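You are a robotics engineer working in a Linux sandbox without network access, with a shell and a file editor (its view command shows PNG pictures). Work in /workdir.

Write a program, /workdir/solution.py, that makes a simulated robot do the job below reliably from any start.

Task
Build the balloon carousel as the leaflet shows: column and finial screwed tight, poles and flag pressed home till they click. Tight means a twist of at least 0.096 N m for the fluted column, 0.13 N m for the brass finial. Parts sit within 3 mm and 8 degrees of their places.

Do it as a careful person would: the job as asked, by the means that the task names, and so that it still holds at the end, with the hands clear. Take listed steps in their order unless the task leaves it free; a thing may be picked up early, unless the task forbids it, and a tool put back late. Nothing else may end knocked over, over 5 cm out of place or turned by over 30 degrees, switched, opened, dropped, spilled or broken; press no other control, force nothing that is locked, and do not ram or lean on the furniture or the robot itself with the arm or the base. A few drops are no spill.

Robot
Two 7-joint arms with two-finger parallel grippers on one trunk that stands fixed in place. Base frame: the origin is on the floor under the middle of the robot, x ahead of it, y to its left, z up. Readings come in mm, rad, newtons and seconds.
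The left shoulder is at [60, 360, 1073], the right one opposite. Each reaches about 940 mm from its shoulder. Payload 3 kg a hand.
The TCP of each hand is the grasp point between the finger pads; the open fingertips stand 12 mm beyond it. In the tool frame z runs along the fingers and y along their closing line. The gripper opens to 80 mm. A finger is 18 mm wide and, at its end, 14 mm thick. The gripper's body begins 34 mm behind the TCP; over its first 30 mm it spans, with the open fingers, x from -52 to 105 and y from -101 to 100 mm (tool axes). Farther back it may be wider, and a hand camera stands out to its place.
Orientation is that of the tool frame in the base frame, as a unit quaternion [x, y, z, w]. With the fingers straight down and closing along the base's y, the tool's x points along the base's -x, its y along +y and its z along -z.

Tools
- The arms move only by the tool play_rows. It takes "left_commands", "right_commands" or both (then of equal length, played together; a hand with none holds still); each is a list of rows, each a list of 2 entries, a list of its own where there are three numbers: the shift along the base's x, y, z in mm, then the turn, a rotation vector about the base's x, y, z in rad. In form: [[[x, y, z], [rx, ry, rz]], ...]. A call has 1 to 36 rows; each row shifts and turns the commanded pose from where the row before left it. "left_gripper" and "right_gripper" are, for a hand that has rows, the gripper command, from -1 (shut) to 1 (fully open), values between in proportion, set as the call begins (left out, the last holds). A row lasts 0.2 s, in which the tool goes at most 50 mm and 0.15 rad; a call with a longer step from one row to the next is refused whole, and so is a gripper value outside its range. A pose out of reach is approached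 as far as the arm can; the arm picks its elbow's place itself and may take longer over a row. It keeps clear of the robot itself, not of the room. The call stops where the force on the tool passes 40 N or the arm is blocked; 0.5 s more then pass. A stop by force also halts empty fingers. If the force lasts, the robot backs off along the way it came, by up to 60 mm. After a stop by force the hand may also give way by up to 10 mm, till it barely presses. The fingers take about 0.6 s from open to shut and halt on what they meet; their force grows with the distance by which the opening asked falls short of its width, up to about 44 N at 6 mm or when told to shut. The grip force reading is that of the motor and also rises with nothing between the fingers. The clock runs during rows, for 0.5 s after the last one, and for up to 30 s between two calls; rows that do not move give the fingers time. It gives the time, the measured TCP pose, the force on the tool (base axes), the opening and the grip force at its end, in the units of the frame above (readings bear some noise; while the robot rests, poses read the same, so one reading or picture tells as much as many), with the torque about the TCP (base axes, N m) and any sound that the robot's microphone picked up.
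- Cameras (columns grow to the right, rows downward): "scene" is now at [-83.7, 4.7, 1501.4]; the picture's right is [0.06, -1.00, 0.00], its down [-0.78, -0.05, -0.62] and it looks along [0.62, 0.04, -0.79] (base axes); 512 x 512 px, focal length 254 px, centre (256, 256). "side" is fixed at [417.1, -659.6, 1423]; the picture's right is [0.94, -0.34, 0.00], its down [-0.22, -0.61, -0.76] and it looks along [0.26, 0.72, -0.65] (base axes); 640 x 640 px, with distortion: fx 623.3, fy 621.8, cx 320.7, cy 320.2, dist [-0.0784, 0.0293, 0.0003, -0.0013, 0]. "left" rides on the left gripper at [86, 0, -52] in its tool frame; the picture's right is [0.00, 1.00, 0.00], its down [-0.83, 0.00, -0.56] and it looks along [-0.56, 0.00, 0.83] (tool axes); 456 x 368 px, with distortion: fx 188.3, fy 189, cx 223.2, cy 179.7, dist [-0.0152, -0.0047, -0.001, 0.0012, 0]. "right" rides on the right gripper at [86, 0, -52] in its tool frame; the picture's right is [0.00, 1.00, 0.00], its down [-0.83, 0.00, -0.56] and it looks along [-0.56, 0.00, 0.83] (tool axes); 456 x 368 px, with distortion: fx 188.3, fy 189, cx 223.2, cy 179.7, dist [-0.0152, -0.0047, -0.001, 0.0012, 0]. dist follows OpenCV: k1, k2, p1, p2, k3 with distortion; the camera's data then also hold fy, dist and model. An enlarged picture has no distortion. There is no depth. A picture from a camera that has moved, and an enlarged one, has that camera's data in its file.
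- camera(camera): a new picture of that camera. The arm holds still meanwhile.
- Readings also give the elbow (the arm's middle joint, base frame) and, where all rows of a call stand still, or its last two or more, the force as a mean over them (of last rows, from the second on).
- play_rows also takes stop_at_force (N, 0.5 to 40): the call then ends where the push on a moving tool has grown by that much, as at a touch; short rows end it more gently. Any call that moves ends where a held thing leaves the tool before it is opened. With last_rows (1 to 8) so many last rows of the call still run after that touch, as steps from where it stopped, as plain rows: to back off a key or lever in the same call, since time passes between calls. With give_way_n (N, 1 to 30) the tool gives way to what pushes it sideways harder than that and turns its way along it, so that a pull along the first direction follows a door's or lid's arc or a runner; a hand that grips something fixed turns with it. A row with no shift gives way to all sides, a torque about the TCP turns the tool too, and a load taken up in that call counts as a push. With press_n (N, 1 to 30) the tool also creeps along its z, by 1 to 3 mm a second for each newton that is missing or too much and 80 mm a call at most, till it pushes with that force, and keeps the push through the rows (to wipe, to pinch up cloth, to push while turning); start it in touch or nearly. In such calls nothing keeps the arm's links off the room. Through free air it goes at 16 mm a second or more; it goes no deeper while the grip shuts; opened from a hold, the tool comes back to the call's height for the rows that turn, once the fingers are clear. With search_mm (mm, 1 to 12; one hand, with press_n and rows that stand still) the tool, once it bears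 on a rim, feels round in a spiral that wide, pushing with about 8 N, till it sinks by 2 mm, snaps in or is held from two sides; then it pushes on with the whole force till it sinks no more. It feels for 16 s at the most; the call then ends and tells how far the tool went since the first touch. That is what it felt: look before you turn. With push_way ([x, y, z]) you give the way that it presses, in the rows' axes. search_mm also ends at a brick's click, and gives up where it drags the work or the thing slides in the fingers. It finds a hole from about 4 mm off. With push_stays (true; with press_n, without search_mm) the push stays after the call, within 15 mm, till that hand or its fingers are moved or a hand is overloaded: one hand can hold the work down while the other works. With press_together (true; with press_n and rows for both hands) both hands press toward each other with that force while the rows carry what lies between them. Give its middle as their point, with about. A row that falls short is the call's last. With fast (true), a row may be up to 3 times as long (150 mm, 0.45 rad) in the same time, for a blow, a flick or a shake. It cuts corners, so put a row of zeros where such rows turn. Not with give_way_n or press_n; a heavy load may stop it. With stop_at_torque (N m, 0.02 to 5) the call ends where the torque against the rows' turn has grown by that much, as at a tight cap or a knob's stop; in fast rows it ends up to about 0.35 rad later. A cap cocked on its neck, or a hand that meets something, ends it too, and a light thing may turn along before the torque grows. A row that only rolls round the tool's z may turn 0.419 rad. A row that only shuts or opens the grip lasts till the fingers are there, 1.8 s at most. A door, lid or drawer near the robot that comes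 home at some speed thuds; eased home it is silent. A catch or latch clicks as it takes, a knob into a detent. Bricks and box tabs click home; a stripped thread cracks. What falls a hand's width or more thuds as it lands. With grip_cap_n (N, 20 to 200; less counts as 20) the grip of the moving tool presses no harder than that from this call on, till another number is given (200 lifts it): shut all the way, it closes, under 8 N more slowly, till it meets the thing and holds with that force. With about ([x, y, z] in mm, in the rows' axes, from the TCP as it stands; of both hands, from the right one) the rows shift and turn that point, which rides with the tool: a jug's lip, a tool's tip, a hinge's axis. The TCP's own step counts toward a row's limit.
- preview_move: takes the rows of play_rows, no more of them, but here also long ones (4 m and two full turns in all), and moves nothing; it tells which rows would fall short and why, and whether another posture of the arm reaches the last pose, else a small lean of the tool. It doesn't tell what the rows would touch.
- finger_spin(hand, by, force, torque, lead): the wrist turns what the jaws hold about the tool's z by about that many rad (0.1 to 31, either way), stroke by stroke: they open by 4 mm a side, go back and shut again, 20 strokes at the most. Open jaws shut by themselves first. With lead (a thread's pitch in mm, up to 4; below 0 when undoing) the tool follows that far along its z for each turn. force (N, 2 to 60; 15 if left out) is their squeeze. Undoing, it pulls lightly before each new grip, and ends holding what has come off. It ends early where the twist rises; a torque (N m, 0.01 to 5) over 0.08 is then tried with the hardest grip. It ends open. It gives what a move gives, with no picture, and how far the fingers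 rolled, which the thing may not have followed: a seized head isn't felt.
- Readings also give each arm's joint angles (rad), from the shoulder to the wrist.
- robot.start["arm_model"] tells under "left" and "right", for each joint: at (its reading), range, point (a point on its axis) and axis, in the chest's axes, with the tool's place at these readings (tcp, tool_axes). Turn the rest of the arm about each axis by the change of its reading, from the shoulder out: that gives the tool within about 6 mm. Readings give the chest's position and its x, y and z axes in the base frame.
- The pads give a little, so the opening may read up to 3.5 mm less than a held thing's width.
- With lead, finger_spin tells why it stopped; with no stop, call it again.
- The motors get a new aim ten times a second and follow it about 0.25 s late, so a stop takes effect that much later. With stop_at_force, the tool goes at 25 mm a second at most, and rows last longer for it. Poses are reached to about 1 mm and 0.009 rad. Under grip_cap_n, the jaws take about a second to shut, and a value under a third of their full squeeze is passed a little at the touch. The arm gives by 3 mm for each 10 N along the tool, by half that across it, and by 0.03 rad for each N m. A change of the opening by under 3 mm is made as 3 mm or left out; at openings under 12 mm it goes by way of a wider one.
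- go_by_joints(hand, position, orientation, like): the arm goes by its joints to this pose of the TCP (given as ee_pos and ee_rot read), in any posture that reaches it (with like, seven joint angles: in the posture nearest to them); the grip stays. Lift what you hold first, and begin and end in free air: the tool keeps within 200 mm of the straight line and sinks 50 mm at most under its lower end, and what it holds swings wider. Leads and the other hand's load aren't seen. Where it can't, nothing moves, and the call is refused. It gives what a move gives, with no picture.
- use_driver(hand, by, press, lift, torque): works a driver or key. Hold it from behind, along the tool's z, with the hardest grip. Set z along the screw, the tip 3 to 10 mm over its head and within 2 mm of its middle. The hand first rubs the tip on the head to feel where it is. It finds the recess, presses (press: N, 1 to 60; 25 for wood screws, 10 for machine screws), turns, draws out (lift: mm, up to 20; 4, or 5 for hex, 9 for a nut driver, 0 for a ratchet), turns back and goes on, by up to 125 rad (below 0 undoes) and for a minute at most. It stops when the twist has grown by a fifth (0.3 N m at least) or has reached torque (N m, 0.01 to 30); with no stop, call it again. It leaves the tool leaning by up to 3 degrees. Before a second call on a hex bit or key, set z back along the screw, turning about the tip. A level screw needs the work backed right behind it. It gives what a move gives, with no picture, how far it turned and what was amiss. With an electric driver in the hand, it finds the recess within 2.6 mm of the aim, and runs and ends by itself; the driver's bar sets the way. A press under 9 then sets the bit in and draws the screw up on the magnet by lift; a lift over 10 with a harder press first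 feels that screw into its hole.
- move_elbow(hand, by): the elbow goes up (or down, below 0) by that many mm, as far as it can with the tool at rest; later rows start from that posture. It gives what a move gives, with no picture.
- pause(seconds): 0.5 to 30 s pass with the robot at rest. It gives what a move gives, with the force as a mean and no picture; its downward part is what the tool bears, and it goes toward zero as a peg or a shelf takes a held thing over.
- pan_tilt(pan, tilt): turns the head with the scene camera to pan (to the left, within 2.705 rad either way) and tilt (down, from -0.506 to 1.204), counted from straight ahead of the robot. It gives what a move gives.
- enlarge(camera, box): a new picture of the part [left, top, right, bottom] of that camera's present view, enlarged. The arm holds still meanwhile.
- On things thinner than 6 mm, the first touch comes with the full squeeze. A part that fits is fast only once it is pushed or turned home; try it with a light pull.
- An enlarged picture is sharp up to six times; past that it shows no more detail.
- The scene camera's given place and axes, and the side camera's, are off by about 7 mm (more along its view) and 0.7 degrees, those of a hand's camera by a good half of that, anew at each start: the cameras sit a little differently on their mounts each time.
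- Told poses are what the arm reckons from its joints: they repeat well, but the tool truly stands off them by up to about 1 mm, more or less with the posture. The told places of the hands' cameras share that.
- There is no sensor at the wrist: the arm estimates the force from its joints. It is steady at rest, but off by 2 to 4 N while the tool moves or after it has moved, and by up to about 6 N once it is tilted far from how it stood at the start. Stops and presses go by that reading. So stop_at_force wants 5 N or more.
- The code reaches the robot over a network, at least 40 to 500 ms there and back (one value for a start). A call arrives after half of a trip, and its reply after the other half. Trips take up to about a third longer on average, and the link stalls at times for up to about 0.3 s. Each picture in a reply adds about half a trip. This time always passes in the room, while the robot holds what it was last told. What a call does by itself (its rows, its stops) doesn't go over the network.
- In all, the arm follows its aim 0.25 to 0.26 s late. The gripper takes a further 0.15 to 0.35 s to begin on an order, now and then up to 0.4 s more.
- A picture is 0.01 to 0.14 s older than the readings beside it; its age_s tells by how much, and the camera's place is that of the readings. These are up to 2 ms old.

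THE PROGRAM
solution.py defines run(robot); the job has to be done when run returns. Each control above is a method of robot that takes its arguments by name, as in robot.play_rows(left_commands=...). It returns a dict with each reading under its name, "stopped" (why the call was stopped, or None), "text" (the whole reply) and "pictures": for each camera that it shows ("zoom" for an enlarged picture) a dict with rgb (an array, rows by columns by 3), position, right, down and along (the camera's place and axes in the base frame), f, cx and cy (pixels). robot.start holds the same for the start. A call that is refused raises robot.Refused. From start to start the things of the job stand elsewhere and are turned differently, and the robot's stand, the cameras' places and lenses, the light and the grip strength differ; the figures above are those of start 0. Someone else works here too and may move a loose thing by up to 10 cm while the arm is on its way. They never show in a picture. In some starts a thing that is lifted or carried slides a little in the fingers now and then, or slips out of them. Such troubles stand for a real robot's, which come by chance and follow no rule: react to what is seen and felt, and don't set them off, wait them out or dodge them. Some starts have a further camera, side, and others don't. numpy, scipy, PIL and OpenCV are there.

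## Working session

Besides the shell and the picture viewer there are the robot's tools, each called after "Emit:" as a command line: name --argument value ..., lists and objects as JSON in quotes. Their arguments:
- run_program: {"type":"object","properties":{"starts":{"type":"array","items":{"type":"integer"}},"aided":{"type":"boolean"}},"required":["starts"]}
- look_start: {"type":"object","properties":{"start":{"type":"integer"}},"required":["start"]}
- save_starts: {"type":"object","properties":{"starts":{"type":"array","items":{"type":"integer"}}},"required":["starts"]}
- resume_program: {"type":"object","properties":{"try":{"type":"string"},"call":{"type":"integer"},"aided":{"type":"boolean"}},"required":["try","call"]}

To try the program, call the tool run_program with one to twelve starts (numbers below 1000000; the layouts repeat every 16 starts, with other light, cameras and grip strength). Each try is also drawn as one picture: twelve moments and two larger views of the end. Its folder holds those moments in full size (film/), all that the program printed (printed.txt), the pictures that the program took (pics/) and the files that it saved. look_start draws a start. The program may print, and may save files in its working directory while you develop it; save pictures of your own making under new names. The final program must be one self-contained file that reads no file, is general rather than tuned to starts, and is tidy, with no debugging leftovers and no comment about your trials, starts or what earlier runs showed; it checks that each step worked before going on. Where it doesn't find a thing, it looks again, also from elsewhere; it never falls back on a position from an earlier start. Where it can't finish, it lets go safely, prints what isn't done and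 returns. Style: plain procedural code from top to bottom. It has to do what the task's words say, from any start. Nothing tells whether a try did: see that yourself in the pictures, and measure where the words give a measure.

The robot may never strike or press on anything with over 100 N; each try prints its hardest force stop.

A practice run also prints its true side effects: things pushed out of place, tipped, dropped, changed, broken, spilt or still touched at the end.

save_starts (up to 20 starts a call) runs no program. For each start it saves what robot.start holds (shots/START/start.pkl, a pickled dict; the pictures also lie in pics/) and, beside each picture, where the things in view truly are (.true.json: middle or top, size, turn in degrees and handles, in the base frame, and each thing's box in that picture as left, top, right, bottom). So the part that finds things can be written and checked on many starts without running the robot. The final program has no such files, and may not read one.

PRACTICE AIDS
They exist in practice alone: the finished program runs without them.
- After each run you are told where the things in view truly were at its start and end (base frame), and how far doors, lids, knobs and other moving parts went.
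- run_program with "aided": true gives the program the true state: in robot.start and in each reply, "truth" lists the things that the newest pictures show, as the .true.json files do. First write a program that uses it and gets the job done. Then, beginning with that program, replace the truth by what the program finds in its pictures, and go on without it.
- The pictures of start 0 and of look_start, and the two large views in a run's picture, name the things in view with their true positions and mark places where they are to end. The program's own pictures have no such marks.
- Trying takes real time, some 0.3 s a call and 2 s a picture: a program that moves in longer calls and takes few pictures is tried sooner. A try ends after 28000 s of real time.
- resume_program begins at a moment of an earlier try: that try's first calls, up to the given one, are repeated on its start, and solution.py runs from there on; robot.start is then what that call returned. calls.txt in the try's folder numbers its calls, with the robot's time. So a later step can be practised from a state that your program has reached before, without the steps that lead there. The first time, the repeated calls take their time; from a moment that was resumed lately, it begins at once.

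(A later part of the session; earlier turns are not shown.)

Emit:
run_program --starts '[48,49,50,51,52,53,54,55,56,57,58,59]'

```text
start 48: the program ran to its end; ended at 3199 s after 1095 calls; force stops 0; side effects: none; picture: runs/024_start48/film.png
truly, at the start (base frame, mm): carousel base middle [713.0, -12.0, 747.0], turned -6.0 degrees; little balloon middle [729.0, -295.0, 745.0], turned -24.0 degrees; little balloon middle [895.0, -148.0, 745.0], turned 0.0 degrees; little balloon middle [621.0, -124.0, 745.0], turned 26.0 degrees; little balloon middle [665.0, -334.0, 745.0], turned 12.0 degrees; striped canopy middle [676.0, 195.0, 739.0], turned 123.0 degrees; fluted column middle [853.0, 217.0, 803.0], turned -90.0 degrees; brass pole middle [665.0, -178.0, 788.0], turned -90.0 degrees; brass pole middle [725.0, -178.0, 788.0], turned -90.0 degrees; brass pole middle [785.0, -178.0, 788.0], turned -90.0 degrees; brass pole middle [845.0, -178.0, 788.0], turned -90.0 degrees; brass finial middle [834.0, -14.0, 734.0], turned 165.0 degrees; little flag middle [810.0, 392.0, 726.0], turned 93.0 degrees; carousel parts board middle [755.0, -210.0, 738.0], turned -90.0 degrees; straw hat brim middle [700.0, -480.0, 729.0], turned -78.0 degrees
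truly, at the end (base frame, mm): carousel base middle [711.0, -10.0, 747.0], turned -22.0 degrees; little balloon middle [669.0, -28.0, 805.0], turned 4.0 degrees; little balloon middle [693.0, 32.0, 805.0], turned -27.0 degrees; little balloon middle [621.0, -124.0, 745.0], turned 26.0 degrees; little balloon middle [665.0, -334.0, 745.0], turned 12.0 degrees; striped canopy middle [676.0, 195.0, 739.0], turned 123.0 degrees; fluted column middle [711.0, -10.0, 832.0], turned -132.0 degrees; brass pole middle [729.0, -52.0, 812.0], turned -151.0 degrees; brass pole middle [753.0, 8.0, 812.0], turned -86.0 degrees; brass pole middle [693.0, 33.0, 812.0], turned 86.0 degrees; brass pole middle [669.0, -28.0, 812.0], turned -24.0 degrees; brass finial middle [834.0, -14.0, 734.0], turned 165.0 degrees; little flag middle [810.0, 392.0, 726.0], turned 93.0 degrees
[ 621.8 -124.5  718.4] h-69 t0.0>
      balloon green <[ 664.6 -334.8  719.4] h40 t0.0>
      finial <[835.6 -14.1 717.2] h-88 t0.0>
      flag <[791.6 383.7 728.4] h91 t103.4>
      balloon blue <[719.2  -1.8 718.9] h-111 t0.0>
      levels {'left': np.float64(719.0007878564167), 'right': np.float64(720.2537071340654)} offs [array([-2.74,  3.43, -2.03,  0.  , -0.01,  0.  ]), array([-2.52, -5.84,  1.4 , -0.  , -0.  ,  0.  ])]
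  3049 1039  pick_up balloon blue {..}  -> False {}
  3049 1039   pick_up balloon blue {..} (0,-0.40,0.40,-0.80,0.80)  -> False {}
  3049 1039  shift_aside balloon blue  -> False 
  3095 1048   locate [2] balloon blue  -> 23.19 <[735.4 -17.4 724.4] h134 t42.9>
  3095 1048  look_closely balloon blue  -> None 
  3095 1048  pick_up balloon blue {..}  -> False {}
  3095 1048   pick_up balloon blue {..} (0,-0.40,0.40,-0.80,0.80)  -> False {}
  3095 1048  shift_aside balloon blue  -> False 
  3107 1056    search [2] balloon blue arr(9261, 3)  -> (<[711.6  20.3 720.2] h136 t0.0>,0.27) 
  3107 1056   locate [2] balloon blue  -> ! <[735.4 -17.4 724.4] h134 t42.9>
  3107 1056  look_closely balloon blue  -> ! 
  3107 1056 fit_part balloon blue  -> ! 
Looking again, as the balloon blue is not where it was.
  3146 1085 take_stock 13  -> None 
      base <[711.4  -9.6 717.7] h22 t0.0>
      column <[711.4  -9.7 759.7] h173 t0.0>
      pole 1 <[753.9   7.9 748.8] h-82 t0.0>
      pole 2 <[728.9 -52.2 748.7] h-68 t0.0>
      pole 3 <[693.9  32.9 748.7] h-127 t0.0>
      pole 4 <[668.9 -27.2 748.7] h38 t0.0>
      balloon red <[668.9 -27.2 777.7] h128 t0.0>
      canopy <[676.1 194.8 718.5] h168 t0.0>
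      balloon blue <[691.5  31.5 761. ] h-64 t0.0>
      balloon yellow <[ 621.6 -124.7  718. ] h-151 t0.0>
      balloon green <[ 664.7 -335.3  719. ] h163 t0.0>
      finial <[835.4 -13.7 717.3] h120 t0.0>
      flag <[791.6 383.8 728.1] h92 t103.0>
      levels {'left': np.float64(719.0007878564167), 'right': np.float64(720.2537071340654)} offs [array([-2.74,  3.43, -2.03,  0.  , -0.01,  0.  ]), array([-2.52, -5.84,  1.4 , -0.  , -0.  ,  0.  ])]
  3181 1089    search [1] balloon blue arr(9261, 3)  -> (<[671.4  70.2 723.7] h-45 t50.5>,0.34) 
  3181 1089   locate [1] balloon blue  -> ! <[691.5  31.5 761. ] h-64 t0.0>
  3181 1089  pick_up balloon blue {..}  -> ! {}
  3181 1089 fit_part balloon blue  -> ! 
Looking again, as the balloon blue is not where it was.
Not done: balloon blue, balloon yellow, balloon green, canopy, finial, flag
real 4885 cpu 1733

start 49: the program crashed; ended at 222 s after 105 calls; force stops 0; side effects: none; picture: runs/024_start49/film.png
truly, at the start (base frame, mm): carousel base middle [808.0, 82.0, 747.0], turned -2.0 degrees; little balloon middle [863.0, -84.0, 745.0], turned -3.0 degrees; little balloon middle [537.0, -3.0, 745.0], turned 125.0 degrees; little balloon middle [636.0, -94.0, 745.0], turned -64.0 degrees; little balloon middle [837.0, -305.0, 745.0], turned 149.0 degrees; striped canopy middle [687.0, 260.0, 739.0], turned 2.0 degrees; fluted column middle [800.0, 215.0, 803.0], turned -90.0 degrees; brass pole middle [620.0, -163.0, 788.0], turned -90.0 degrees; brass pole middle [680.0, -163.0, 788.0], turned -90.0 degrees; brass pole middle [740.0, -162.0, 788.0], turned -90.0 degrees; brass pole middle [800.0, -162.0, 788.0], turned -90.0 degrees; brass finial middle [689.0, 103.0, 734.0], turned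 -54.0 degrees; little flag middle [849.0, 270.0, 726.0], turned -120.0 degrees; carousel parts board middle [710.0, -194.0, 738.0], turned -90.0 degrees; peg board middle [800.0, 270.0, 732.0], turned -90.0 degrees; straw hat brim middle [650.0, -480.0, 729.0], turned -78.0 degrees
truly, at the end (base frame, mm): carousel base middle [707.0, -8.0, 747.0], turned -6.0 degrees; little balloon middle [591.0, -41.0, 745.0], turned -95.0 degrees; little balloon middle [537.0, -3.0, 745.0], turned 125.0 degrees; little balloon middle [636.0, -94.0, 745.0], turned -64.0 degrees; little balloon middle [837.0, -305.0, 745.0], turned 149.0 degrees; striped canopy middle [687.0, 260.0, 739.0], turned 2.0 degrees; fluted column middle [800.0, 215.0, 803.0], turned -90.0 degrees; brass pole middle [620.0, -163.0, 788.0], turned -90.0 degrees; brass pole middle [680.0, -163.0, 788.0], turned -90.0 degrees; brass pole middle [740.0, -162.0, 788.0], turned -90.0 degrees; brass pole middle [800.0, -162.0, 788.0], turned -90.0 degrees; brass finial middle [689.0, 103.0, 734.0], turned -54.0 degrees; little flag middle [849.0, 270.0, 726.0], turned -120.0 degrees; carousel parts board middle [710.0, -194.0, 738.0], turned -90.0 degrees; peg board middle [800.0, 270.0, 732.0], turned -90.0 degrees; carousel leaflet middle [997.0, 35.0, 853.0], turned -90.0 degrees
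  171   80   fit [1] base <[707.4  -7.4 719.5] h43 t0.1> [1] [6]  -> (<[707.4  -7.6 719.4] h44 t0.1>,0.65) 
   171   80  look_at_base left  -> None <[707.4  -7.6 719.4] h44 t0.0>
   171   80 bring_base_near   -> None 
   189   88    locate [1] balloon red  -> 2.94 <[864.2 -84.1 722. ] h-102 t0.0>
   198   93    lower right 48.99  -> -0.61 z [864.8 -83.7 756.4] F [-3.2, -1.5, 0.8] op 42.9 clicks 0
   200   94   pick_up balloon red {..} (0,-0.40,0.40,-0.80,0.80)  -> True right w 28.2 slant 23 <[-14.2  -0.1  31.5] h115 t157.0>
   214  101    carry {..}  -> 9 
   218  103    lower right 37.41 6  -> 3.01 z [591.  -43.  756.6] F [0.2, -1.4, 4.8] op 28.2 clicks 0
   222  105   lay_down {..}  -> None 
   222  105  shift_aside balloon red  -> True 
   222  105   pick_up balloon yellow {..} (0,-0.40,0.40,-0.80,0.80)  -> ! {}
   222  105  shift_aside balloon yellow  -> ! 
   222  105 clear_the_way   -> ! 
Traceback (most recent call last):
  File "solution.py", line 1947, in run
    _run(_Robot(robot))
    ~~~~^^^^^^^^^^^^^^^
  File "solution.py", line 1872, in run
    clear_the_way(robot)
    ~~~~~~~~~~~~~^^^^^^^
  File "solution.py", line 1909, in g
    r=f(*a,**k); out=_short(r); return r
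  File "solution.py", line 1696, in clear_the_way
    shift_aside(robot, name)
    ~~~~~~~~~~~^^^^^^^^^^^^^
  File "solution.py", line 1909, in g
    r=f(*a,**k); out=_short(r); return r
  File "solution.py", line 1675, in shift_aside
    if not pick_up(robot, name, goals, (0, -0.4, 0.4, -0.8, 0.8)):
           ~~~~~~~^^^^^^^^^^^^^^^^^^^^^^^^^^^^^^^^^^^^^^^^^^^^^^^
  File "solution.py", line 1909, in g
    r=f(*a,**k); out=_short(r); return r
  File "solution.py", line 1386, in pick_up
    plan = plan_grasp(name, goals, skews)
  File "solution.py", line 1317, in plan_grasp
    cost = costs[choice] + rank_goals(hand, one, ways["opening"], goals, [other(hand), name])[1].min()
                           ~~~~~~~~~~~~~~~~~~~~~~~~~~~~~~~~~~~~~~~~~~~~~~~~~~~~~~~~~~~~~~~~~~~~~~~~~^^
ValueError: zero-size array to reduction operation minimum which has no identity

start 50: the program ran to its end; ended at 1237 s after 724 calls; force stops 0; side effects: cr flag is still touched; picture: runs/024_start50/film.png
truly, at the start (base frame, mm): carousel base middle [678.0, 9.0, 747.0], turned 118.0 degrees; little balloon middle [815.0, -121.0, 745.0], turned 113.0 degrees; little balloon middle [536.0, -207.0, 745.0], turned 134.0 degrees; little balloon middle [679.0, -248.0, 763.0], turned 145.0 degrees; little balloon middle [844.0, -50.0, 745.0], turned 89.0 degrees; striped canopy middle [656.0, 197.0, 739.0], turned 65.0 degrees; fluted column middle [824.0, 231.0, 803.0], turned -83.0 degrees; brass pole middle [623.0, -196.0, 788.0], turned -90.0 degrees; brass pole middle [683.0, -196.0, 788.0], turned -90.0 degrees; brass pole middle [743.0, -196.0, 788.0], turned -90.0 degrees; brass pole middle [803.0, -197.0, 788.0], turned -90.0 degrees; brass finial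 middle [793.0, 425.0, 734.0], turned 109.0 degrees; little flag middle [717.0, 398.0, 726.0], turned -82.0 degrees; carousel parts board middle [712.0, -228.0, 738.0], turned -90.0 degrees; peg board middle [817.0, 286.0, 732.0], turned -83.0 degrees
truly, at the end (base frame, mm): carousel base middle [677.0, 9.0, 747.0], turned 115.0 degrees; little balloon middle [693.0, 53.0, 805.0], turned 158.0 degrees; little balloon middle [720.0, -7.0, 805.0], turned 163.0 degrees; little balloon middle [634.0, 25.0, 805.0], turned -81.0 degrees; little balloon middle [661.0, -34.0, 805.0], turned 121.0 degrees; striped canopy middle [677.0, 9.0, 873.0], turned 25.0 degrees; fluted column middle [677.0, 9.0, 832.0], turned -108.0 degrees; brass pole middle [661.0, -34.0, 812.0], turned -155.0 degrees; brass pole middle [693.0, 52.0, 812.0], turned -35.0 degrees; brass pole middle [720.0, -7.0, 812.0], turned -143.0 degrees; brass pole middle [634.0, 25.0, 812.0], turned 78.0 degrees; brass finial middle [677.0, 9.0, 906.0], turned 21.0 degrees; little flag middle [637.0, 278.0, 946.0], turned -101.0 degrees; peg board middle [817.0, 286.0, 732.0], turned -83.0 degrees
42019120961), 'right': np.float64(718.0553107467936)} offs [array([-4.18, -4.44,  4.07,  0.01,  0.  , -0.  ]), array([ 1.01, -0.49,  6.53,  0.  ,  0.  ,  0.01])]
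  1197  692  carry {..}  -> None 
  1197  692 fit_part flag  -> ! 
Looking again, as there is no way to bring the flag to its place.
  1207  705 take_stock 12  -> None 
      base <[676.4   9.8 718.3] h71 t0.0>
      column <[676.4   9.8 760.3] h11 t0.0>
      pole 1 <[691.5  53.3 749.3] h-169 t0.0>
      pole 2 <[719.8  -5.3 749.3] h-125 t0.0>
      pole 3 <[632.9  24.9 749.3] h115 t0.0>
      pole 4 <[661.3 -33.6 749.3] h-19 t0.0>
      balloon red <[691.5  53.3 778.3] h-109 t0.0>
      balloon blue <[719.8  -5.3 778.3] h-93 t0.0>
      balloon yellow <[632.9  24.9 778.3] h-170 t0.0>
      balloon green <[661.3 -33.6 778.3] h11 t0.0>
      canopy <[676.4   9.8 852.3] h71 t0.0>
      finial <[676.4   9.8 890.3] h-154 t0.0>
      levels {'left': np.float64(720.1942019120961), 'right': np.float64(718.0553107467936)} offs [array([-4.18, -4.44,  4.07,  0.01,  0.  , -0.  ]), array([ 1.01, -0.49,  6.53,  0.  ,  0.  ,  0.01])]
  1212  706  carry {..}  -> None 
  1212  706 fit_part flag  -> ! 
Looking again, as there is no way to bring the flag to its place.
  1222  719 take_stock 13  -> None 
      base <[676.5   9.5 718. ] h70 t0.1>
      column <[676.5   9.4 760. ] h10 t0.1>
      pole 1 <[692.2  52.7 749.1] h-170 t0.1>
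      pole 2 <[719.7  -6.3 749. ] h-125 t0.1>
      pole 3 <[633.2  25.2 749.1] h115 t0.1>
      pole 4 <[660.7 -33.8 749. ] h-20 t0.1>
      balloon red <[692.2  52.6 778.1] h-110 t0.1>
      balloon blue <[719.7  -6.4 778. ] h-94 t0.1>
      balloon yellow <[633.2  25.2 778.1] h-171 t0.1>
      balloon green <[660.7 -33.8 778. ] h10 t0.1>
      canopy <[676.4   9.3 852. ] h70 t0.1>
      finial <[676.4   9.3 890. ] h-155 t0.1>
      levels {'left': np.float64(720.1942019120961), 'right': np.float64(718.0553107467936)} offs [array([-4.18, -4.44,  4.07,  0.01,  0.  , -0.  ]), array([ 1.01, -0.49,  6.53,  0.  ,  0.  ,  0.01])]
  1227  720  carry {..}  -> None 
  1227  720 fit_part flag  -> ! 
Looking again, as there is no way to bring the flag to its place.
            *** play_rows ['stopped in row 5 (left hand): the arm was blocked; the commanded pose is now the measured one']
  1237  724  carry {..}  -> ! 
  1237  724 lay_down {..}  -> ! 
While drawing back: stopped in row 5 (left hand): the arm was blocked; the commanded pose is now the measured one.
Not done: flag
real 2161 cpu 70

start 51: the program ran to its end; ended at 993 s after 603 calls; force stops 1, the hardest at 40 N; side effects: none; picture: runs/024_start51/film.png
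truly, at the start (base frame, mm): carousel base middle [751.0, 111.0, 747.0], turned 179.0 degrees; little balloon middle [624.0, -252.0, 745.0], turned 59.0 degrees; little balloon middle [713.0, -77.0, 745.0], turned -9.0 degrees; little balloon middle [758.0, -21.0, 745.0], turned 63.0 degrees; little balloon middle [861.0, -41.0, 745.0], turned 84.0 degrees; striped canopy middle [635.0, 349.0, 739.0], turned -131.0 degrees; fluted column middle [794.0, 279.0, 803.0], turned -79.0 degrees; brass pole middle [615.0, -128.0, 788.0], turned -90.0 degrees; brass pole middle [675.0, -128.0, 788.0], turned -90.0 degrees; brass pole middle [735.0, -128.0, 788.0], turned -90.0 degrees; brass pole middle [795.0, -128.0, 788.0], turned -90.0 degrees; brass finial middle [859.0, 237.0, 734.0], turned -145.0 degrees; little flag middle [849.0, 319.0, 725.0], turned -118.0 degrees; carousel parts board middle [705.0, -160.0, 738.0], turned -90.0 degrees; straw hat brim middle [650.0, -430.0, 729.0], turned -78.0 degrees
truly, at the end (base frame, mm): carousel base middle [660.0, 72.0, 747.0], turned 155.0 degrees; little balloon middle [617.0, 56.0, 805.0], turned 82.0 degrees; little balloon middle [644.0, 115.0, 805.0], turned -77.0 degrees; little balloon middle [676.0, 30.0, 805.0], turned -115.0 degrees; little balloon middle [703.0, 88.0, 805.0], turned 89.0 degrees; striped canopy middle [660.0, 73.0, 873.0], turned -115.0 degrees; fluted column middle [660.0, 72.0, 832.0], turned -123.0 degrees; brass pole middle [676.0, 29.0, 812.0], turned -126.0 degrees; brass pole middle [704.0, 88.0, 812.0], turned -96.0 degrees; brass pole middle [645.0, 115.0, 812.0], turned 2.0 degrees; brass pole middle [617.0, 57.0, 812.0], turned 89.0 degrees; brass finial middle [660.0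, 72.0, 906.0], turned 156.0 degrees; little flag middle [667.0, 70.0, 932.0], turned -23.0 degrees
0.  16. ] h98 t124.2>
   953  565  carry {..}  -> 21 
   953  566  look_at_load   -> 0.78 <[ 2.7 -0.3 16.6] h98 t124.2><[660.6  72.4 958. ] h-26 t0.6>
   953  567    fit [1] canopy <[659.8  69.7 851. ] h20 t0.0> [1] [6]  -> (<[660.1  70.9 852.2] h21 t0.0>,0.67) 
   953  567   look_at_base left  -> None <[660.1  70.9 718.2] h20 t0.0>
   953  568    fit [1] finial <[659.9  69.8 890.2] h-175 t0.0> [1] [6] reaches=(1.50,1,0.60,0.40) -> (<[660.   70.2 890.3] h-175 t0.0>,0.80) 
   953  568   look_at_tip left finial  -> [659.97  70.17 919.3 ] 
   953  568  look_at_seat [  0.   0. 193.]  -> [659.97  70.17 911.23] 
   959  573  lower left 11.59 6  -> 2.69 z [662.3  81.5 926. ] F [1.9, -0.9, 6.3] op 12.2 clicks 0
   962  576    fit [1] canopy <[659.4  69.1 851. ] h21 t0.0> [1] [6]  -> (<[659.9  70.8 852.2] h21 t0.0>,0.67) 
   962  576   look_at_base left 0.00  -> None <[659.9  70.7 718.2] h20 t0.0>
   962  577   fit [1] flag <[659.7  70.8 912.5] h-26 t0.0> [1] [6] pivot=0 -> (<[659.8  70.7 912.7] h-34 t0.6>,0.81) 
   962  577  inspect left flag 6  -> 1.50 <[  0.    0.  194.5] h-54 t0.0> over 1.5
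   969  582     fit [1] canopy <[661.   73.6 851. ] h21 t0.0> [1] [6]  -> (<[661.1  73.7 850.6] h20 t0.0>,0.79) 
   969  582    look_at_base left 0.00  -> None <[661.2  73.7 716.6] h20 t0.0>
   969  583    fit [1] flag <[660.5  72.7 911.1] h-34 t0.0> [1] [6] pivot=0 -> (<[660.8  72.8 910.9] h-36 t0.2>,0.77) 
   969  583   inspect left flag 6  -> 1.27 <[  0.    0.  194.3] h-56 t0.0> over 1.3
   969  584    fit [1] flag <[660.6  73.  910.9] h-36 t0.0> [1] [6] reaches=(1.50,1,0.60,0.40) -> (<[660.7  72.9 910.9] h-36 t0.0>,0.77) 
   969  584   look_at_tip left flag  -> [660.68  72.92 946.85] 
   976  589   lower left 47.50  -> 0.20 z [660.7  73.  925.5] F [1.1, 0.1, 1.1] op 27.4 clicks 0
   979  593  come_down_on flag [-0.58  2.56] 0.15  -> left 
            *** play_rows ['heard: snap']
   984  596  press left 20  -> None z [660.7  72.9 924.2] F [-8.5, 5.0, 19.9] op 12.6 clicks 1
            *** play_rows ['heard: pop']
   988  599    fit [1] canopy <[660.8  73.3 851. ] h20 t0.0> [1] [6]  -> (<[661.1  73.5 850.6] h20 t0.0>,0.78) 
   988  599   look_at_base left 0.00  -> None <[661.1  73.6 716.6] h20 t0.0>
   988  600   fit [1] flag <[660.8  73.  911.4] h-25 t0.0> [1] [6] pivot=0 -> (<[661.   73.  911.3] h-26 t0.3>,0.71) 
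   988  600  inspect left flag 6  -> 1.68 <[  0.    0.  194.7] h-46 t0.0> over 1.7
   988  600 fit_part flag  -> None 
The carousel is built.
real 1772 cpu 83

start 52: the program ran to its end; ended at 1566 s after 963 calls; force stops 0; side effects: none; picture: runs/024_start52/film.png
truly, at the start (base frame, mm): carousel base middle [762.0, 10.0, 747.0], turned -138.0 degrees; little balloon middle [589.0, -8.0, 745.0], turned 131.0 degrees; little balloon middle [730.0, -332.0, 745.0], turned 32.0 degrees; little balloon middle [551.0, -266.0, 745.0], turned -125.0 degrees; little balloon middle [818.0, -128.0, 745.0], turned 12.0 degrees; striped canopy middle [620.0, 260.0, 739.0], turned -93.0 degrees; fluted column middle [769.0, 180.0, 803.0], turned -74.0 degrees; brass pole middle [577.0, -194.0, 788.0], turned -82.0 degrees; brass pole middle [636.0, -186.0, 788.0], turned -82.0 degrees; brass pole middle [696.0, -177.0, 788.0], turned -82.0 degrees; brass pole middle [755.0, -168.0, 788.0], turned -82.0 degrees; brass finial middle [620.0, 79.0, 734.0], turned -136.0 degrees; little flag middle [872.0, 340.0, 726.0], turned 102.0 degrees; carousel parts board middle [670.0, -213.0, 738.0], turned -82.0 degrees; peg board middle [755.0, 233.0, 732.0], turned -74.0 degrees; straw hat brim middle [650.0, -480.0, 729.0], turned -78.0 degrees
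truly, at the end (base frame, mm): carousel base middle [738.0, 96.0, 789.0], turned 174.0 degrees; little balloon middle [792.0, 147.0, 778.0], turned 167.0 degrees; little balloon middle [761.0, 156.0, 835.0], turned -7.0 degrees; little balloon middle [735.0, 157.0, 747.0], turned -29.0 degrees; little balloon middle [704.0, 161.0, 803.0], turned 170.0 degrees; striped canopy middle [758.0, 221.0, 794.0], turned 174.0 degrees; fluted column middle [752.0, 180.0, 792.0], turned -18.0 degrees; brass pole middle [761.0, 157.0, 835.0], turned 177.0 degrees; brass pole middle [705.0, 167.0, 804.0], turned -8.0 degrees; brass pole middle [793.0, 154.0, 779.0], turned -21.0 degrees; brass pole middle [737.0, 164.0, 747.0], turned -8.0 degrees; brass finial middle [764.0, 254.0, 795.0], turned 172.0 degrees; little flag middle [737.0, -189.0, 745.0], turned 141.0 degrees
.3  43.7 751.1] h-9 t0.0>
      pole 3 <[663.5   5.7 751.1] h111 t0.0>
      pole 4 <[701.5 -47.1 751.1] h-39 t0.0>
      balloon red <[754.3  -9.1 780.1] h21 t0.0>
      balloon blue <[701.5 -47.1 780.1] h81 t0.0>
      balloon yellow <[716.3  43.7 780.1] h-130 t0.0>
      balloon green <[663.5   5.7 780.1] h-24 t0.0>
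      canopy <[708.9  -1.7 854.1] h81 t0.0>
      finial <[708.9  -1.7 892.1] h-115 t0.0>
      flag <[708.9  -1.7 914. ] h111 t0.0>
      levels {'left': np.float64(720.1764576700704), 'right': np.float64(719.1930413399431)} offs [array([-0.21, -2.06, -6.95, -0.01, -0.  , -0.  ]), array([-4.27, -0.44,  4.32, -0.  ,  0.  ,  0.  ])]
Looking again, as the base is not to be seen.
  1524  932 take_stock 12  -> ! 
      base <[708.9  -1.7 720.1] h81 t0.0>
      column <[708.9  -1.7 762.1] h66 t0.0>
      pole 1 <[754.3  -9.1 751.1] h-24 t0.0>
      pole 2 <[716.3  43.7 751.1] h-9 t0.0>
      pole 3 <[663.5   5.7 751.1] h111 t0.0>
      pole 4 <[701.5 -47.1 751.1] h-39 t0.0>
      balloon red <[754.3  -9.1 780.1] h21 t0.0>
      balloon blue <[701.5 -47.1 780.1] h81 t0.0>
      balloon yellow <[716.3  43.7 780.1] h-130 t0.0>
      balloon green <[663.5   5.7 780.1] h-24 t0.0>
      canopy <[708.9  -1.7 854.1] h81 t0.0>
      finial <[708.9  -1.7 892.1] h-115 t0.0>
      flag <[708.9  -1.7 914. ] h111 t0.0>
      levels {'left': np.float64(720.1764576700704), 'right': np.float64(719.1930413399431)} offs [array([-0.21, -2.06, -6.95, -0.01, -0.  , -0.  ]), array([-4.27, -0.44,  4.32, -0.  ,  0.  ,  0.  ])]
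Looking again, as the base is not to be seen.
  1556  960 take_stock 13  -> ! 
      base <[708.9  -1.7 720.1] h81 t0.0>
      column <[708.9  -1.7 762.1] h66 t0.0>
      pole 1 <[754.3  -9.1 751.1] h-24 t0.0>
      pole 2 <[716.3  43.7 751.1] h-9 t0.0>
      pole 3 <[663.5   5.7 751.1] h111 t0.0>
      pole 4 <[701.5 -47.1 751.1] h-39 t0.0>
      balloon red <[754.3  -9.1 780.1] h21 t0.0>
      balloon blue <[701.5 -47.1 780.1] h81 t0.0>
      balloon yellow <[716.3  43.7 780.1] h-130 t0.0>
      balloon green <[663.5   5.7 780.1] h-24 t0.0>
      canopy <[708.9  -1.7 854.1] h81 t0.0>
      finial <[708.9  -1.7 892.1] h-115 t0.0>
      flag <[708.9  -1.7 914. ] h111 t0.0>
      levels {'left': np.float64(720.1764576700704), 'right': np.float64(719.1930413399431)} offs [array([-0.21, -2.06, -6.95, -0.01, -0.  , -0.  ]), array([-4.27, -0.44,  4.32, -0.  ,  0.  ,  0.  ])]
Looking again, as the base is not to be seen.
Not done: flag
real 2490 cpu 109

start 53: the program ran to its end; ended at 1725 s after 952 calls; force stops 0; side effects: none; picture: runs/024_start53/film.png
truly, at the start (base frame, mm): carousel base middle [720.0, -30.0, 747.0], turned -89.0 degrees; little balloon middle [622.0, -320.0, 745.0], turned -166.0 degrees; little balloon middle [544.0, -144.0, 745.0], turned 177.0 degrees; little balloon middle [544.0, -261.0, 745.0], turned 129.0 degrees; little balloon middle [854.0, -220.0, 732.0], turned -86.0 degrees; striped canopy middle [658.0, 207.0, 739.0], turned 14.0 degrees; fluted column middle [801.0, 221.0, 803.0], turned -85.0 degrees; brass pole middle [623.0, -170.0, 788.0], turned -91.0 degrees; brass pole middle [683.0, -171.0, 788.0], turned -91.0 degrees; brass pole middle [743.0, -172.0, 788.0], turned -91.0 degrees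; brass pole middle [803.0, -173.0, 788.0], turned -91.0 degrees; brass finial middle [805.0, 156.0, 734.0], turned -117.0 degrees; little flag middle [883.0, 276.0, 726.0], turned 82.0 degrees; carousel parts board middle [713.0, -204.0, 738.0], turned -91.0 degrees; peg board middle [796.0, 276.0, 732.0], turned -85.0 degrees
truly, at the end (base frame, mm): carousel base middle [699.0, -19.0, 747.0], turned -96.0 degrees; little balloon middle [622.0, -320.0, 745.0], turned -166.0 degrees; little balloon middle [544.0, -144.0, 745.0], turned 177.0 degrees; little balloon middle [544.0, -261.0, 745.0], turned 129.0 degrees; little balloon middle [854.0, -220.0, 732.0], turned -86.0 degrees; striped canopy middle [658.0, 207.0, 739.0], turned 14.0 degrees; fluted column middle [699.0, -19.0, 832.0], turned -117.0 degrees; brass pole middle [663.0, -48.0, 812.0], turned -89.0 degrees; brass pole middle [875.0, 16.0, 725.0], turned 3.0 degrees; brass pole middle [735.0, 10.0, 812.0], turned -64.0 degrees; brass pole middle [670.0, 17.0, 812.0], turned -71.0 degrees; brass finial middle [805.0, 156.0, 734.0], turned -117.0 degrees; little flag middle [883.0, 276.0, 726.0], turned 82.0 degrees
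 <[875.5 -44.9 727.5] h-179 t91.4>
  1607  886  look_closely pole 4  -> None 
  1607  886  pick_up pole 4 {..}  -> False {}
  1607  886   pick_up pole 4 {..} (0,-0.40,0.40,-0.80,0.80)  -> False {}
  1607  886  shift_aside pole 4  -> False 
  1607  886 fit_part pole 4  -> ! 
Looking again, as there is no way to take the pole 4.
  1639  916 take_stock 13  -> None 
      base <[699.2 -19.5 718.4] h-51 t0.1>
      column <[699.1 -19.5 760.4] h114 t0.1>
      pole 1 <[734.9   9.4 749.5] h-171 t0.1>
      pole 2 <[670.2  16.2 749.4] h129 t0.1>
      pole 3 <[663.4 -48.5 749.3] h-156 t0.1>
      canopy <[657.3 207.2 720.5] h-121 t0.0>
      balloon red <[ 621.6 -319.8  719.8] h-46 t0.0>
      balloon blue <[ 544.3 -145.5  720.3] h-103 t0.0>
      balloon yellow <[ 544.4 -261.4  720.4] h77 t0.0>
      balloon green <[ 828.7 -216.2  731.8] h1 t84.6>
      pole 4 <[873.9 -44.2 729.1] h8 t93.0>
      finial <[804.9 156.3 719.5] h-165 t0.0>
      flag <[864.  271.9 729.4] h81 t103.0>
      levels {'left': np.float64(720.229717446248), 'right': np.float64(719.0496991518986)} offs [array([-2.85,  3.68,  4.33, -0.01,  0.  ,  0.  ]), array([-1.04,  1.63,  1.39,  0.  ,  0.  ,  0.01])]
  1680  923   locate [2] pole 4  -> 1.78 <[874.9 -45.  727.9] h7 t92.4>
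  1680  923  look_closely pole 4  -> None 
  1680  923  pick_up pole 4 {..}  -> False {}
  1680  923   pick_up pole 4 {..} (0,-0.40,0.40,-0.80,0.80)  -> False {}
  1680  923  shift_aside pole 4  -> False 
  1692  931   locate [2] pole 4  -> 1.98 <[875.1 -44.8 727.6] h5 t91.6>
  1692  931  look_closely pole 4  -> None 
  1692  931  pick_up pole 4 {..}  -> False {}
  1692  931   pick_up pole 4 {..} (0,-0.40,0.40,-0.80,0.80)  -> False {}
  1692  931  shift_aside pole 4  -> False 
  1703  939   locate [2] pole 4  -> 4.27 <[872.9 -44.8 730.5] h11 t94.5>
  1703  939  look_closely pole 4  -> None 
  1703  939  pick_up pole 4 {..}  -> False {}
  1703  939   pick_up pole 4 {..} (0,-0.40,0.40,-0.80,0.80)  -> False {}
  1703  939  shift_aside pole 4  -> False 
  1715  947   locate [2] pole 4  -> 3.43 <[875.  -45.  727.8] h6 t92.1>
  1715  947  look_closely pole 4  -> None 
  1715  947  pick_up pole 4 {..}  -> False {}
  1715  947   pick_up pole 4 {..} (0,-0.40,0.40,-0.80,0.80)  -> False {}
  1715  947  shift_aside pole 4  -> False 
  1715  947 fit_part pole 4  -> ! 
Looking again, as there is no way to take the pole 4.
Not done: pole 4, balloon red, balloon blue, balloon yellow, balloon green, canopy, finial, flag
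real 2821 cpu 452

start 54: the program ran to its end; ended at 2047 s after 1035 calls; force stops 2, the hardest at 40 N; side effects: none; picture: runs/024_start54/film.png
truly, at the start (base frame, mm): carousel base middle [650.0, 38.0, 747.0], turned 84.0 degrees; little balloon middle [611.0, -308.0, 745.0], turned 87.0 degrees; little balloon middle [789.0, -157.0, 745.0], turned 80.0 degrees; little balloon middle [711.0, -122.0, 745.0], turned -28.0 degrees; little balloon middle [620.0, -75.0, 745.0], turned 144.0 degrees; striped canopy middle [699.0, 271.0, 739.0], turned 91.0 degrees; fluted column middle [825.0, 133.0, 803.0], turned -91.0 degrees; brass pole middle [639.0, -222.0, 788.0], turned -81.0 degrees; brass pole middle [698.0, -212.0, 788.0], turned -81.0 degrees; brass pole middle [757.0, -203.0, 788.0], turned -81.0 degrees; brass pole middle [816.0, -193.0, 788.0], turned -81.0 degrees; brass finial middle [568.0, 240.0, 734.0], turned -88.0 degrees; little flag middle [795.0, 279.0, 725.0], turned -77.0 degrees; carousel parts board middle [733.0, -239.0, 738.0], turned -81.0 degrees; straw hat brim middle [650.0, -480.0, 729.0], turned -78.0 degrees; hat band middle [795.0, -430.0, 726.0], turned -90.0 degrees
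truly, at the end (base frame, mm): carousel base middle [650.0, 39.0, 747.0], turned 60.0 degrees; little balloon middle [611.0, -308.0, 745.0], turned 87.0 degrees; little balloon middle [789.0, -157.0, 745.0], turned 80.0 degrees; little balloon middle [711.0, -122.0, 745.0], turned -28.0 degrees; little balloon middle [620.0, -75.0, 745.0], turned 144.0 degrees; striped canopy middle [699.0, 271.0, 739.0], turned 91.0 degrees; fluted column middle [650.0, 39.0, 832.0], turned -121.0 degrees; brass pole middle [643.0, 16.0, 767.0], turned 37.0 degrees; brass pole middle [694.0, 51.0, 812.0], turned -79.0 degrees; brass pole middle [637.0, 83.0, 812.0], turned 27.0 degrees; brass pole middle [605.0, 27.0, 812.0], turned 27.0 degrees; brass finial middle [568.0, 240.0, 734.0], turned -88.0 degrees; little flag middle [795.0, 279.0, 725.0], turned -77.0 degrees
 951 fit_part pole 4  -> ! 
Looking again, as there is no way to take the pole 4.
  1936  988 take_stock 12  -> None 
      base <[648.8  38.8 721.1] h-75 t0.1>
      column <[648.8  38.9 763.1] h-165 t0.1>
      pole 1 <[693.1  51.1 752.1] h-90 t0.1>
      pole 2 <[636.6  83.2 752. ] h-150 t0.1>
      pole 3 <[604.4  26.7 752. ] h0 t0.1>
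      canopy <[698.1 270.8 720. ] h46 t0.0>
      balloon red <[ 612.7 -307.6  720.8] h-69 t0.0>
      balloon blue <[ 789.2 -156.7  720.9] h163 t0.0>
      balloon yellow <[ 710.9 -122.1  721.1] h-117 t0.0>
      balloon green <[619.9 -75.1 720.8] h126 t0.0>
      finial <[567.4 239.8 719.2] h36 t0.0>
      flag <[810.3 288.7 727.4] h-76 t90.0>
      pole 4 <[ 639.5 -466.7  720.5] h109 t27.4>
      levels {'left': np.float64(720.6149933068732), 'right': np.float64(719.6793309575048)} offs [array([ 2.8 ,  4.48,  9.14,  0.01, -0.  , -0.  ]), array([-2.65,  2.05,  3.58, -0.  , -0.  ,  0.  ])]
  1951  993    search [2] pole 4 arr(9261, 3)  -> (<[ 634.8 -481.1  720.4] h-95 t23.8>,0.14) 
  1951  993   locate [2] pole 4  -> ! <[ 639.5 -466.7  720.5] h109 t27.4>
  1951  993  look_closely pole 4  -> ! 
  1951  993 fit_part pole 4  -> ! 
Looking again, as the pole 4 is not where it was.
  1987 1022 take_stock 13  -> None 
      base <[648.8  38.8 721.2] h-75 t0.0>
      column <[648.7  38.8 763.2] h-165 t0.0>
      pole 1 <[693.1  51.  752.2] h-90 t0.0>
      pole 2 <[636.6  83.2 752.1] h-150 t0.0>
      pole 3 <[604.4  26.6 752.1] h0 t0.0>
      canopy <[697.9 270.7 720.5] h136 t0.0>
      balloon red <[ 612.5 -306.9  720.2] h-100 t0.0>
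      balloon blue <[ 788.9 -156.5  720.8] h149 t0.0>
      balloon yellow <[ 710.9 -122.2  721.2] h165 t0.0>
      balloon green <[620.4 -75.2 720.1] h-156 t0.0>
      pole 4 <[ 659.7 -462.5  721.7] h-58 t32.1>
      finial <[567.4 238.9 720.8] h148 t0.0>
      flag <[810.6 288.4 727.5] h-77 t89.9>
      levels {'left': np.float64(720.6149933068732), 'right': np.float64(719.6793309575048)} offs [array([ 2.8 ,  4.48,  9.14,  0.01, -0.  , -0.  ]), array([-2.65,  2.05,  3.58, -0.  , -0.  ,  0.  ])]
  2034 1030    search [2] pole 4 arr(9261, 3)  -> (<[ 635.6 -470.3  719.8] h-52 t17.6>,0.16) 
  2034 1030   locate [2] pole 4  -> ! <[ 659.7 -462.5  721.7] h-58 t32.1>
  2034 1030  look_closely pole 4  -> ! 
  2034 1030 fit_part pole 4  -> ! 
Looking again, as the pole 4 is not where it was.
Not done: pole 4, balloon red, balloon blue, balloon yellow, balloon green, canopy, finial, flag
real 2976 cpu 371

start 55: the program ran to its end; ended at 1018 s after 615 calls; force stops 0; side effects: none; picture: runs/024_start55/film.png
truly, at the start (base frame, mm): carousel base middle [670.0, -9.0, 747.0], turned 127.0 degrees; little balloon middle [567.0, -269.0, 745.0], turned 70.0 degrees; little balloon middle [720.0, -297.0, 745.0], turned 84.0 degrees; little balloon middle [540.0, -175.0, 745.0], turned 9.0 degrees; little balloon middle [842.0, -122.0, 745.0], turned 142.0 degrees; striped canopy middle [636.0, 177.0, 739.0], turned -16.0 degrees; fluted column middle [794.0, 205.0, 803.0], turned -78.0 degrees; brass pole middle [637.0, -161.0, 788.0], turned -94.0 degrees; brass pole middle [697.0, -165.0, 788.0], turned -94.0 degrees; brass pole middle [757.0, -169.0, 788.0], turned -94.0 degrees; brass pole middle [817.0, -172.0, 788.0], turned -94.0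 degrees; brass finial middle [703.0, 400.0, 734.0], turned 134.0 degrees; little flag middle [689.0, 311.0, 725.0], turned 87.0 degrees; carousel parts board middle [725.0, -199.0, 738.0], turned -94.0 degrees; peg board middle [782.0, 259.0, 732.0], turned -78.0 degrees; straw hat brim middle [650.0, -480.0, 729.0], turned -78.0 degrees
truly, at the end (base frame, mm): carousel base middle [669.0, -9.0, 747.0], turned 113.0 degrees; little balloon middle [626.0, 8.0, 805.0], turned 26.0 degrees; little balloon middle [685.0, 33.0, 805.0], turned 25.0 degrees; little balloon middle [651.0, -52.0, 805.0], turned -26.0 degrees; little balloon middle [711.0, -26.0, 805.0], turned -59.0 degrees; striped canopy middle [669.0, -9.0, 873.0], turned -67.0 degrees; fluted column middle [669.0, -9.0, 832.0], turned -104.0 degrees; brass pole middle [626.0, 8.0, 812.0], turned 88.0 degrees; brass pole middle [686.0, 34.0, 812.0], turned -48.0 degrees; brass pole middle [711.0, -26.0, 812.0], turned -159.0 degrees; brass pole middle [651.0, -52.0, 812.0], turned 25.0 degrees; brass finial middle [669.0, -9.0, 906.0], turned 35.0 degrees; little flag middle [671.0, -15.0, 931.0], turned -70.0 degrees
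.}  -> True left w 12.2 slant -56 <[ 5.   0.  13.6] h98 t123.5>
   984  585  carry {..}  -> 16 
   984  586  look_at_load   -> 0.83 <[ 2.9  0.4 14.1] h99 t124.9><[667.2 -11.  962.3] h-52 t1.4>
   984  587    fit [1] canopy <[668.8 -10.5 854.2] h68 t0.0> [1] [6]  -> (<[668.9 -10.6 854.4] h68 t0.0>,0.75) 
   984  587   look_at_base left  -> None <[668.9 -10.7 720.4] h68 t0.0>
   984  588    fit [1] finial <[668.5  -9.8 892.4] h143 t0.0> [1] [6] reaches=(1.50,1,0.60,0.40) -> (<[668.3 -10.  892.2] h143 t0.0>,0.83) 
   984  588   look_at_tip left finial  -> [668.35 -10.05 921.17] 
   984  588  look_at_seat [  0.   0. 193.]  -> [668.35 -10.05 913.4 ] 
   989  591  lower left 11.45 6  -> 2.55 z [674.5  -2.3 926.9] F [-1.4, 0.4, 5.1] op 12.2 clicks 0
   992  594    fit [1] canopy <[668.9 -10.  854.2] h68 t0.0> [1] [6]  -> (<[668.6 -10.4 854. ] h68 t0.0>,0.76) 
   992  594   look_at_base left 0.00  -> None <[668.6 -10.5 720. ] h68 t0.0>
   992  595   fit [1] flag <[667.8  -9.9 914.7] h-52 t0.0> [1] [6] pivot=0 -> (<[667.9 -10.  914.8] h-61 t0.2>,0.84) 
   992  595  inspect left flag 6  -> 1.72 <[  0.    0.  194.7] h-128 t0.0> over 1.7
   998  600     fit [1] canopy <[668.3  -9.4 854.2] h68 t0.0> [1] [6]  -> (<[668.4  -9.4 854. ] h68 t0.0>,0.78) 
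   998  600    look_at_base left 0.00  -> None <[668.4  -9.4 720. ] h67 t0.0>
   998  601    fit [1] flag <[668.   -9.6 914.2] h-61 t0.0> [1] [6] pivot=0 -> (<[667.9  -9.8 913.9] h-59 t0.2>,0.82) 
   998  601   inspect left flag 6  -> 0.97 <[  0.   0. 194.] h-127 t0.0> over 1.0
   998  602    fit [1] flag <[667.7  -9.8 913.9] h-59 t0.0> [1] [6] reaches=(1.50,1,0.60,0.40) -> (<[667.7  -9.8 913.9] h-59 t0.0>,0.79) 
   998  602   look_at_tip left flag  -> [667.69  -9.75 949.88] 
  1003  604   lower left 47.50  -> 0.20 z [667.9  -9.5 928.2] F [-0.1, 0.4, 1.1] op 27.0 clicks 0
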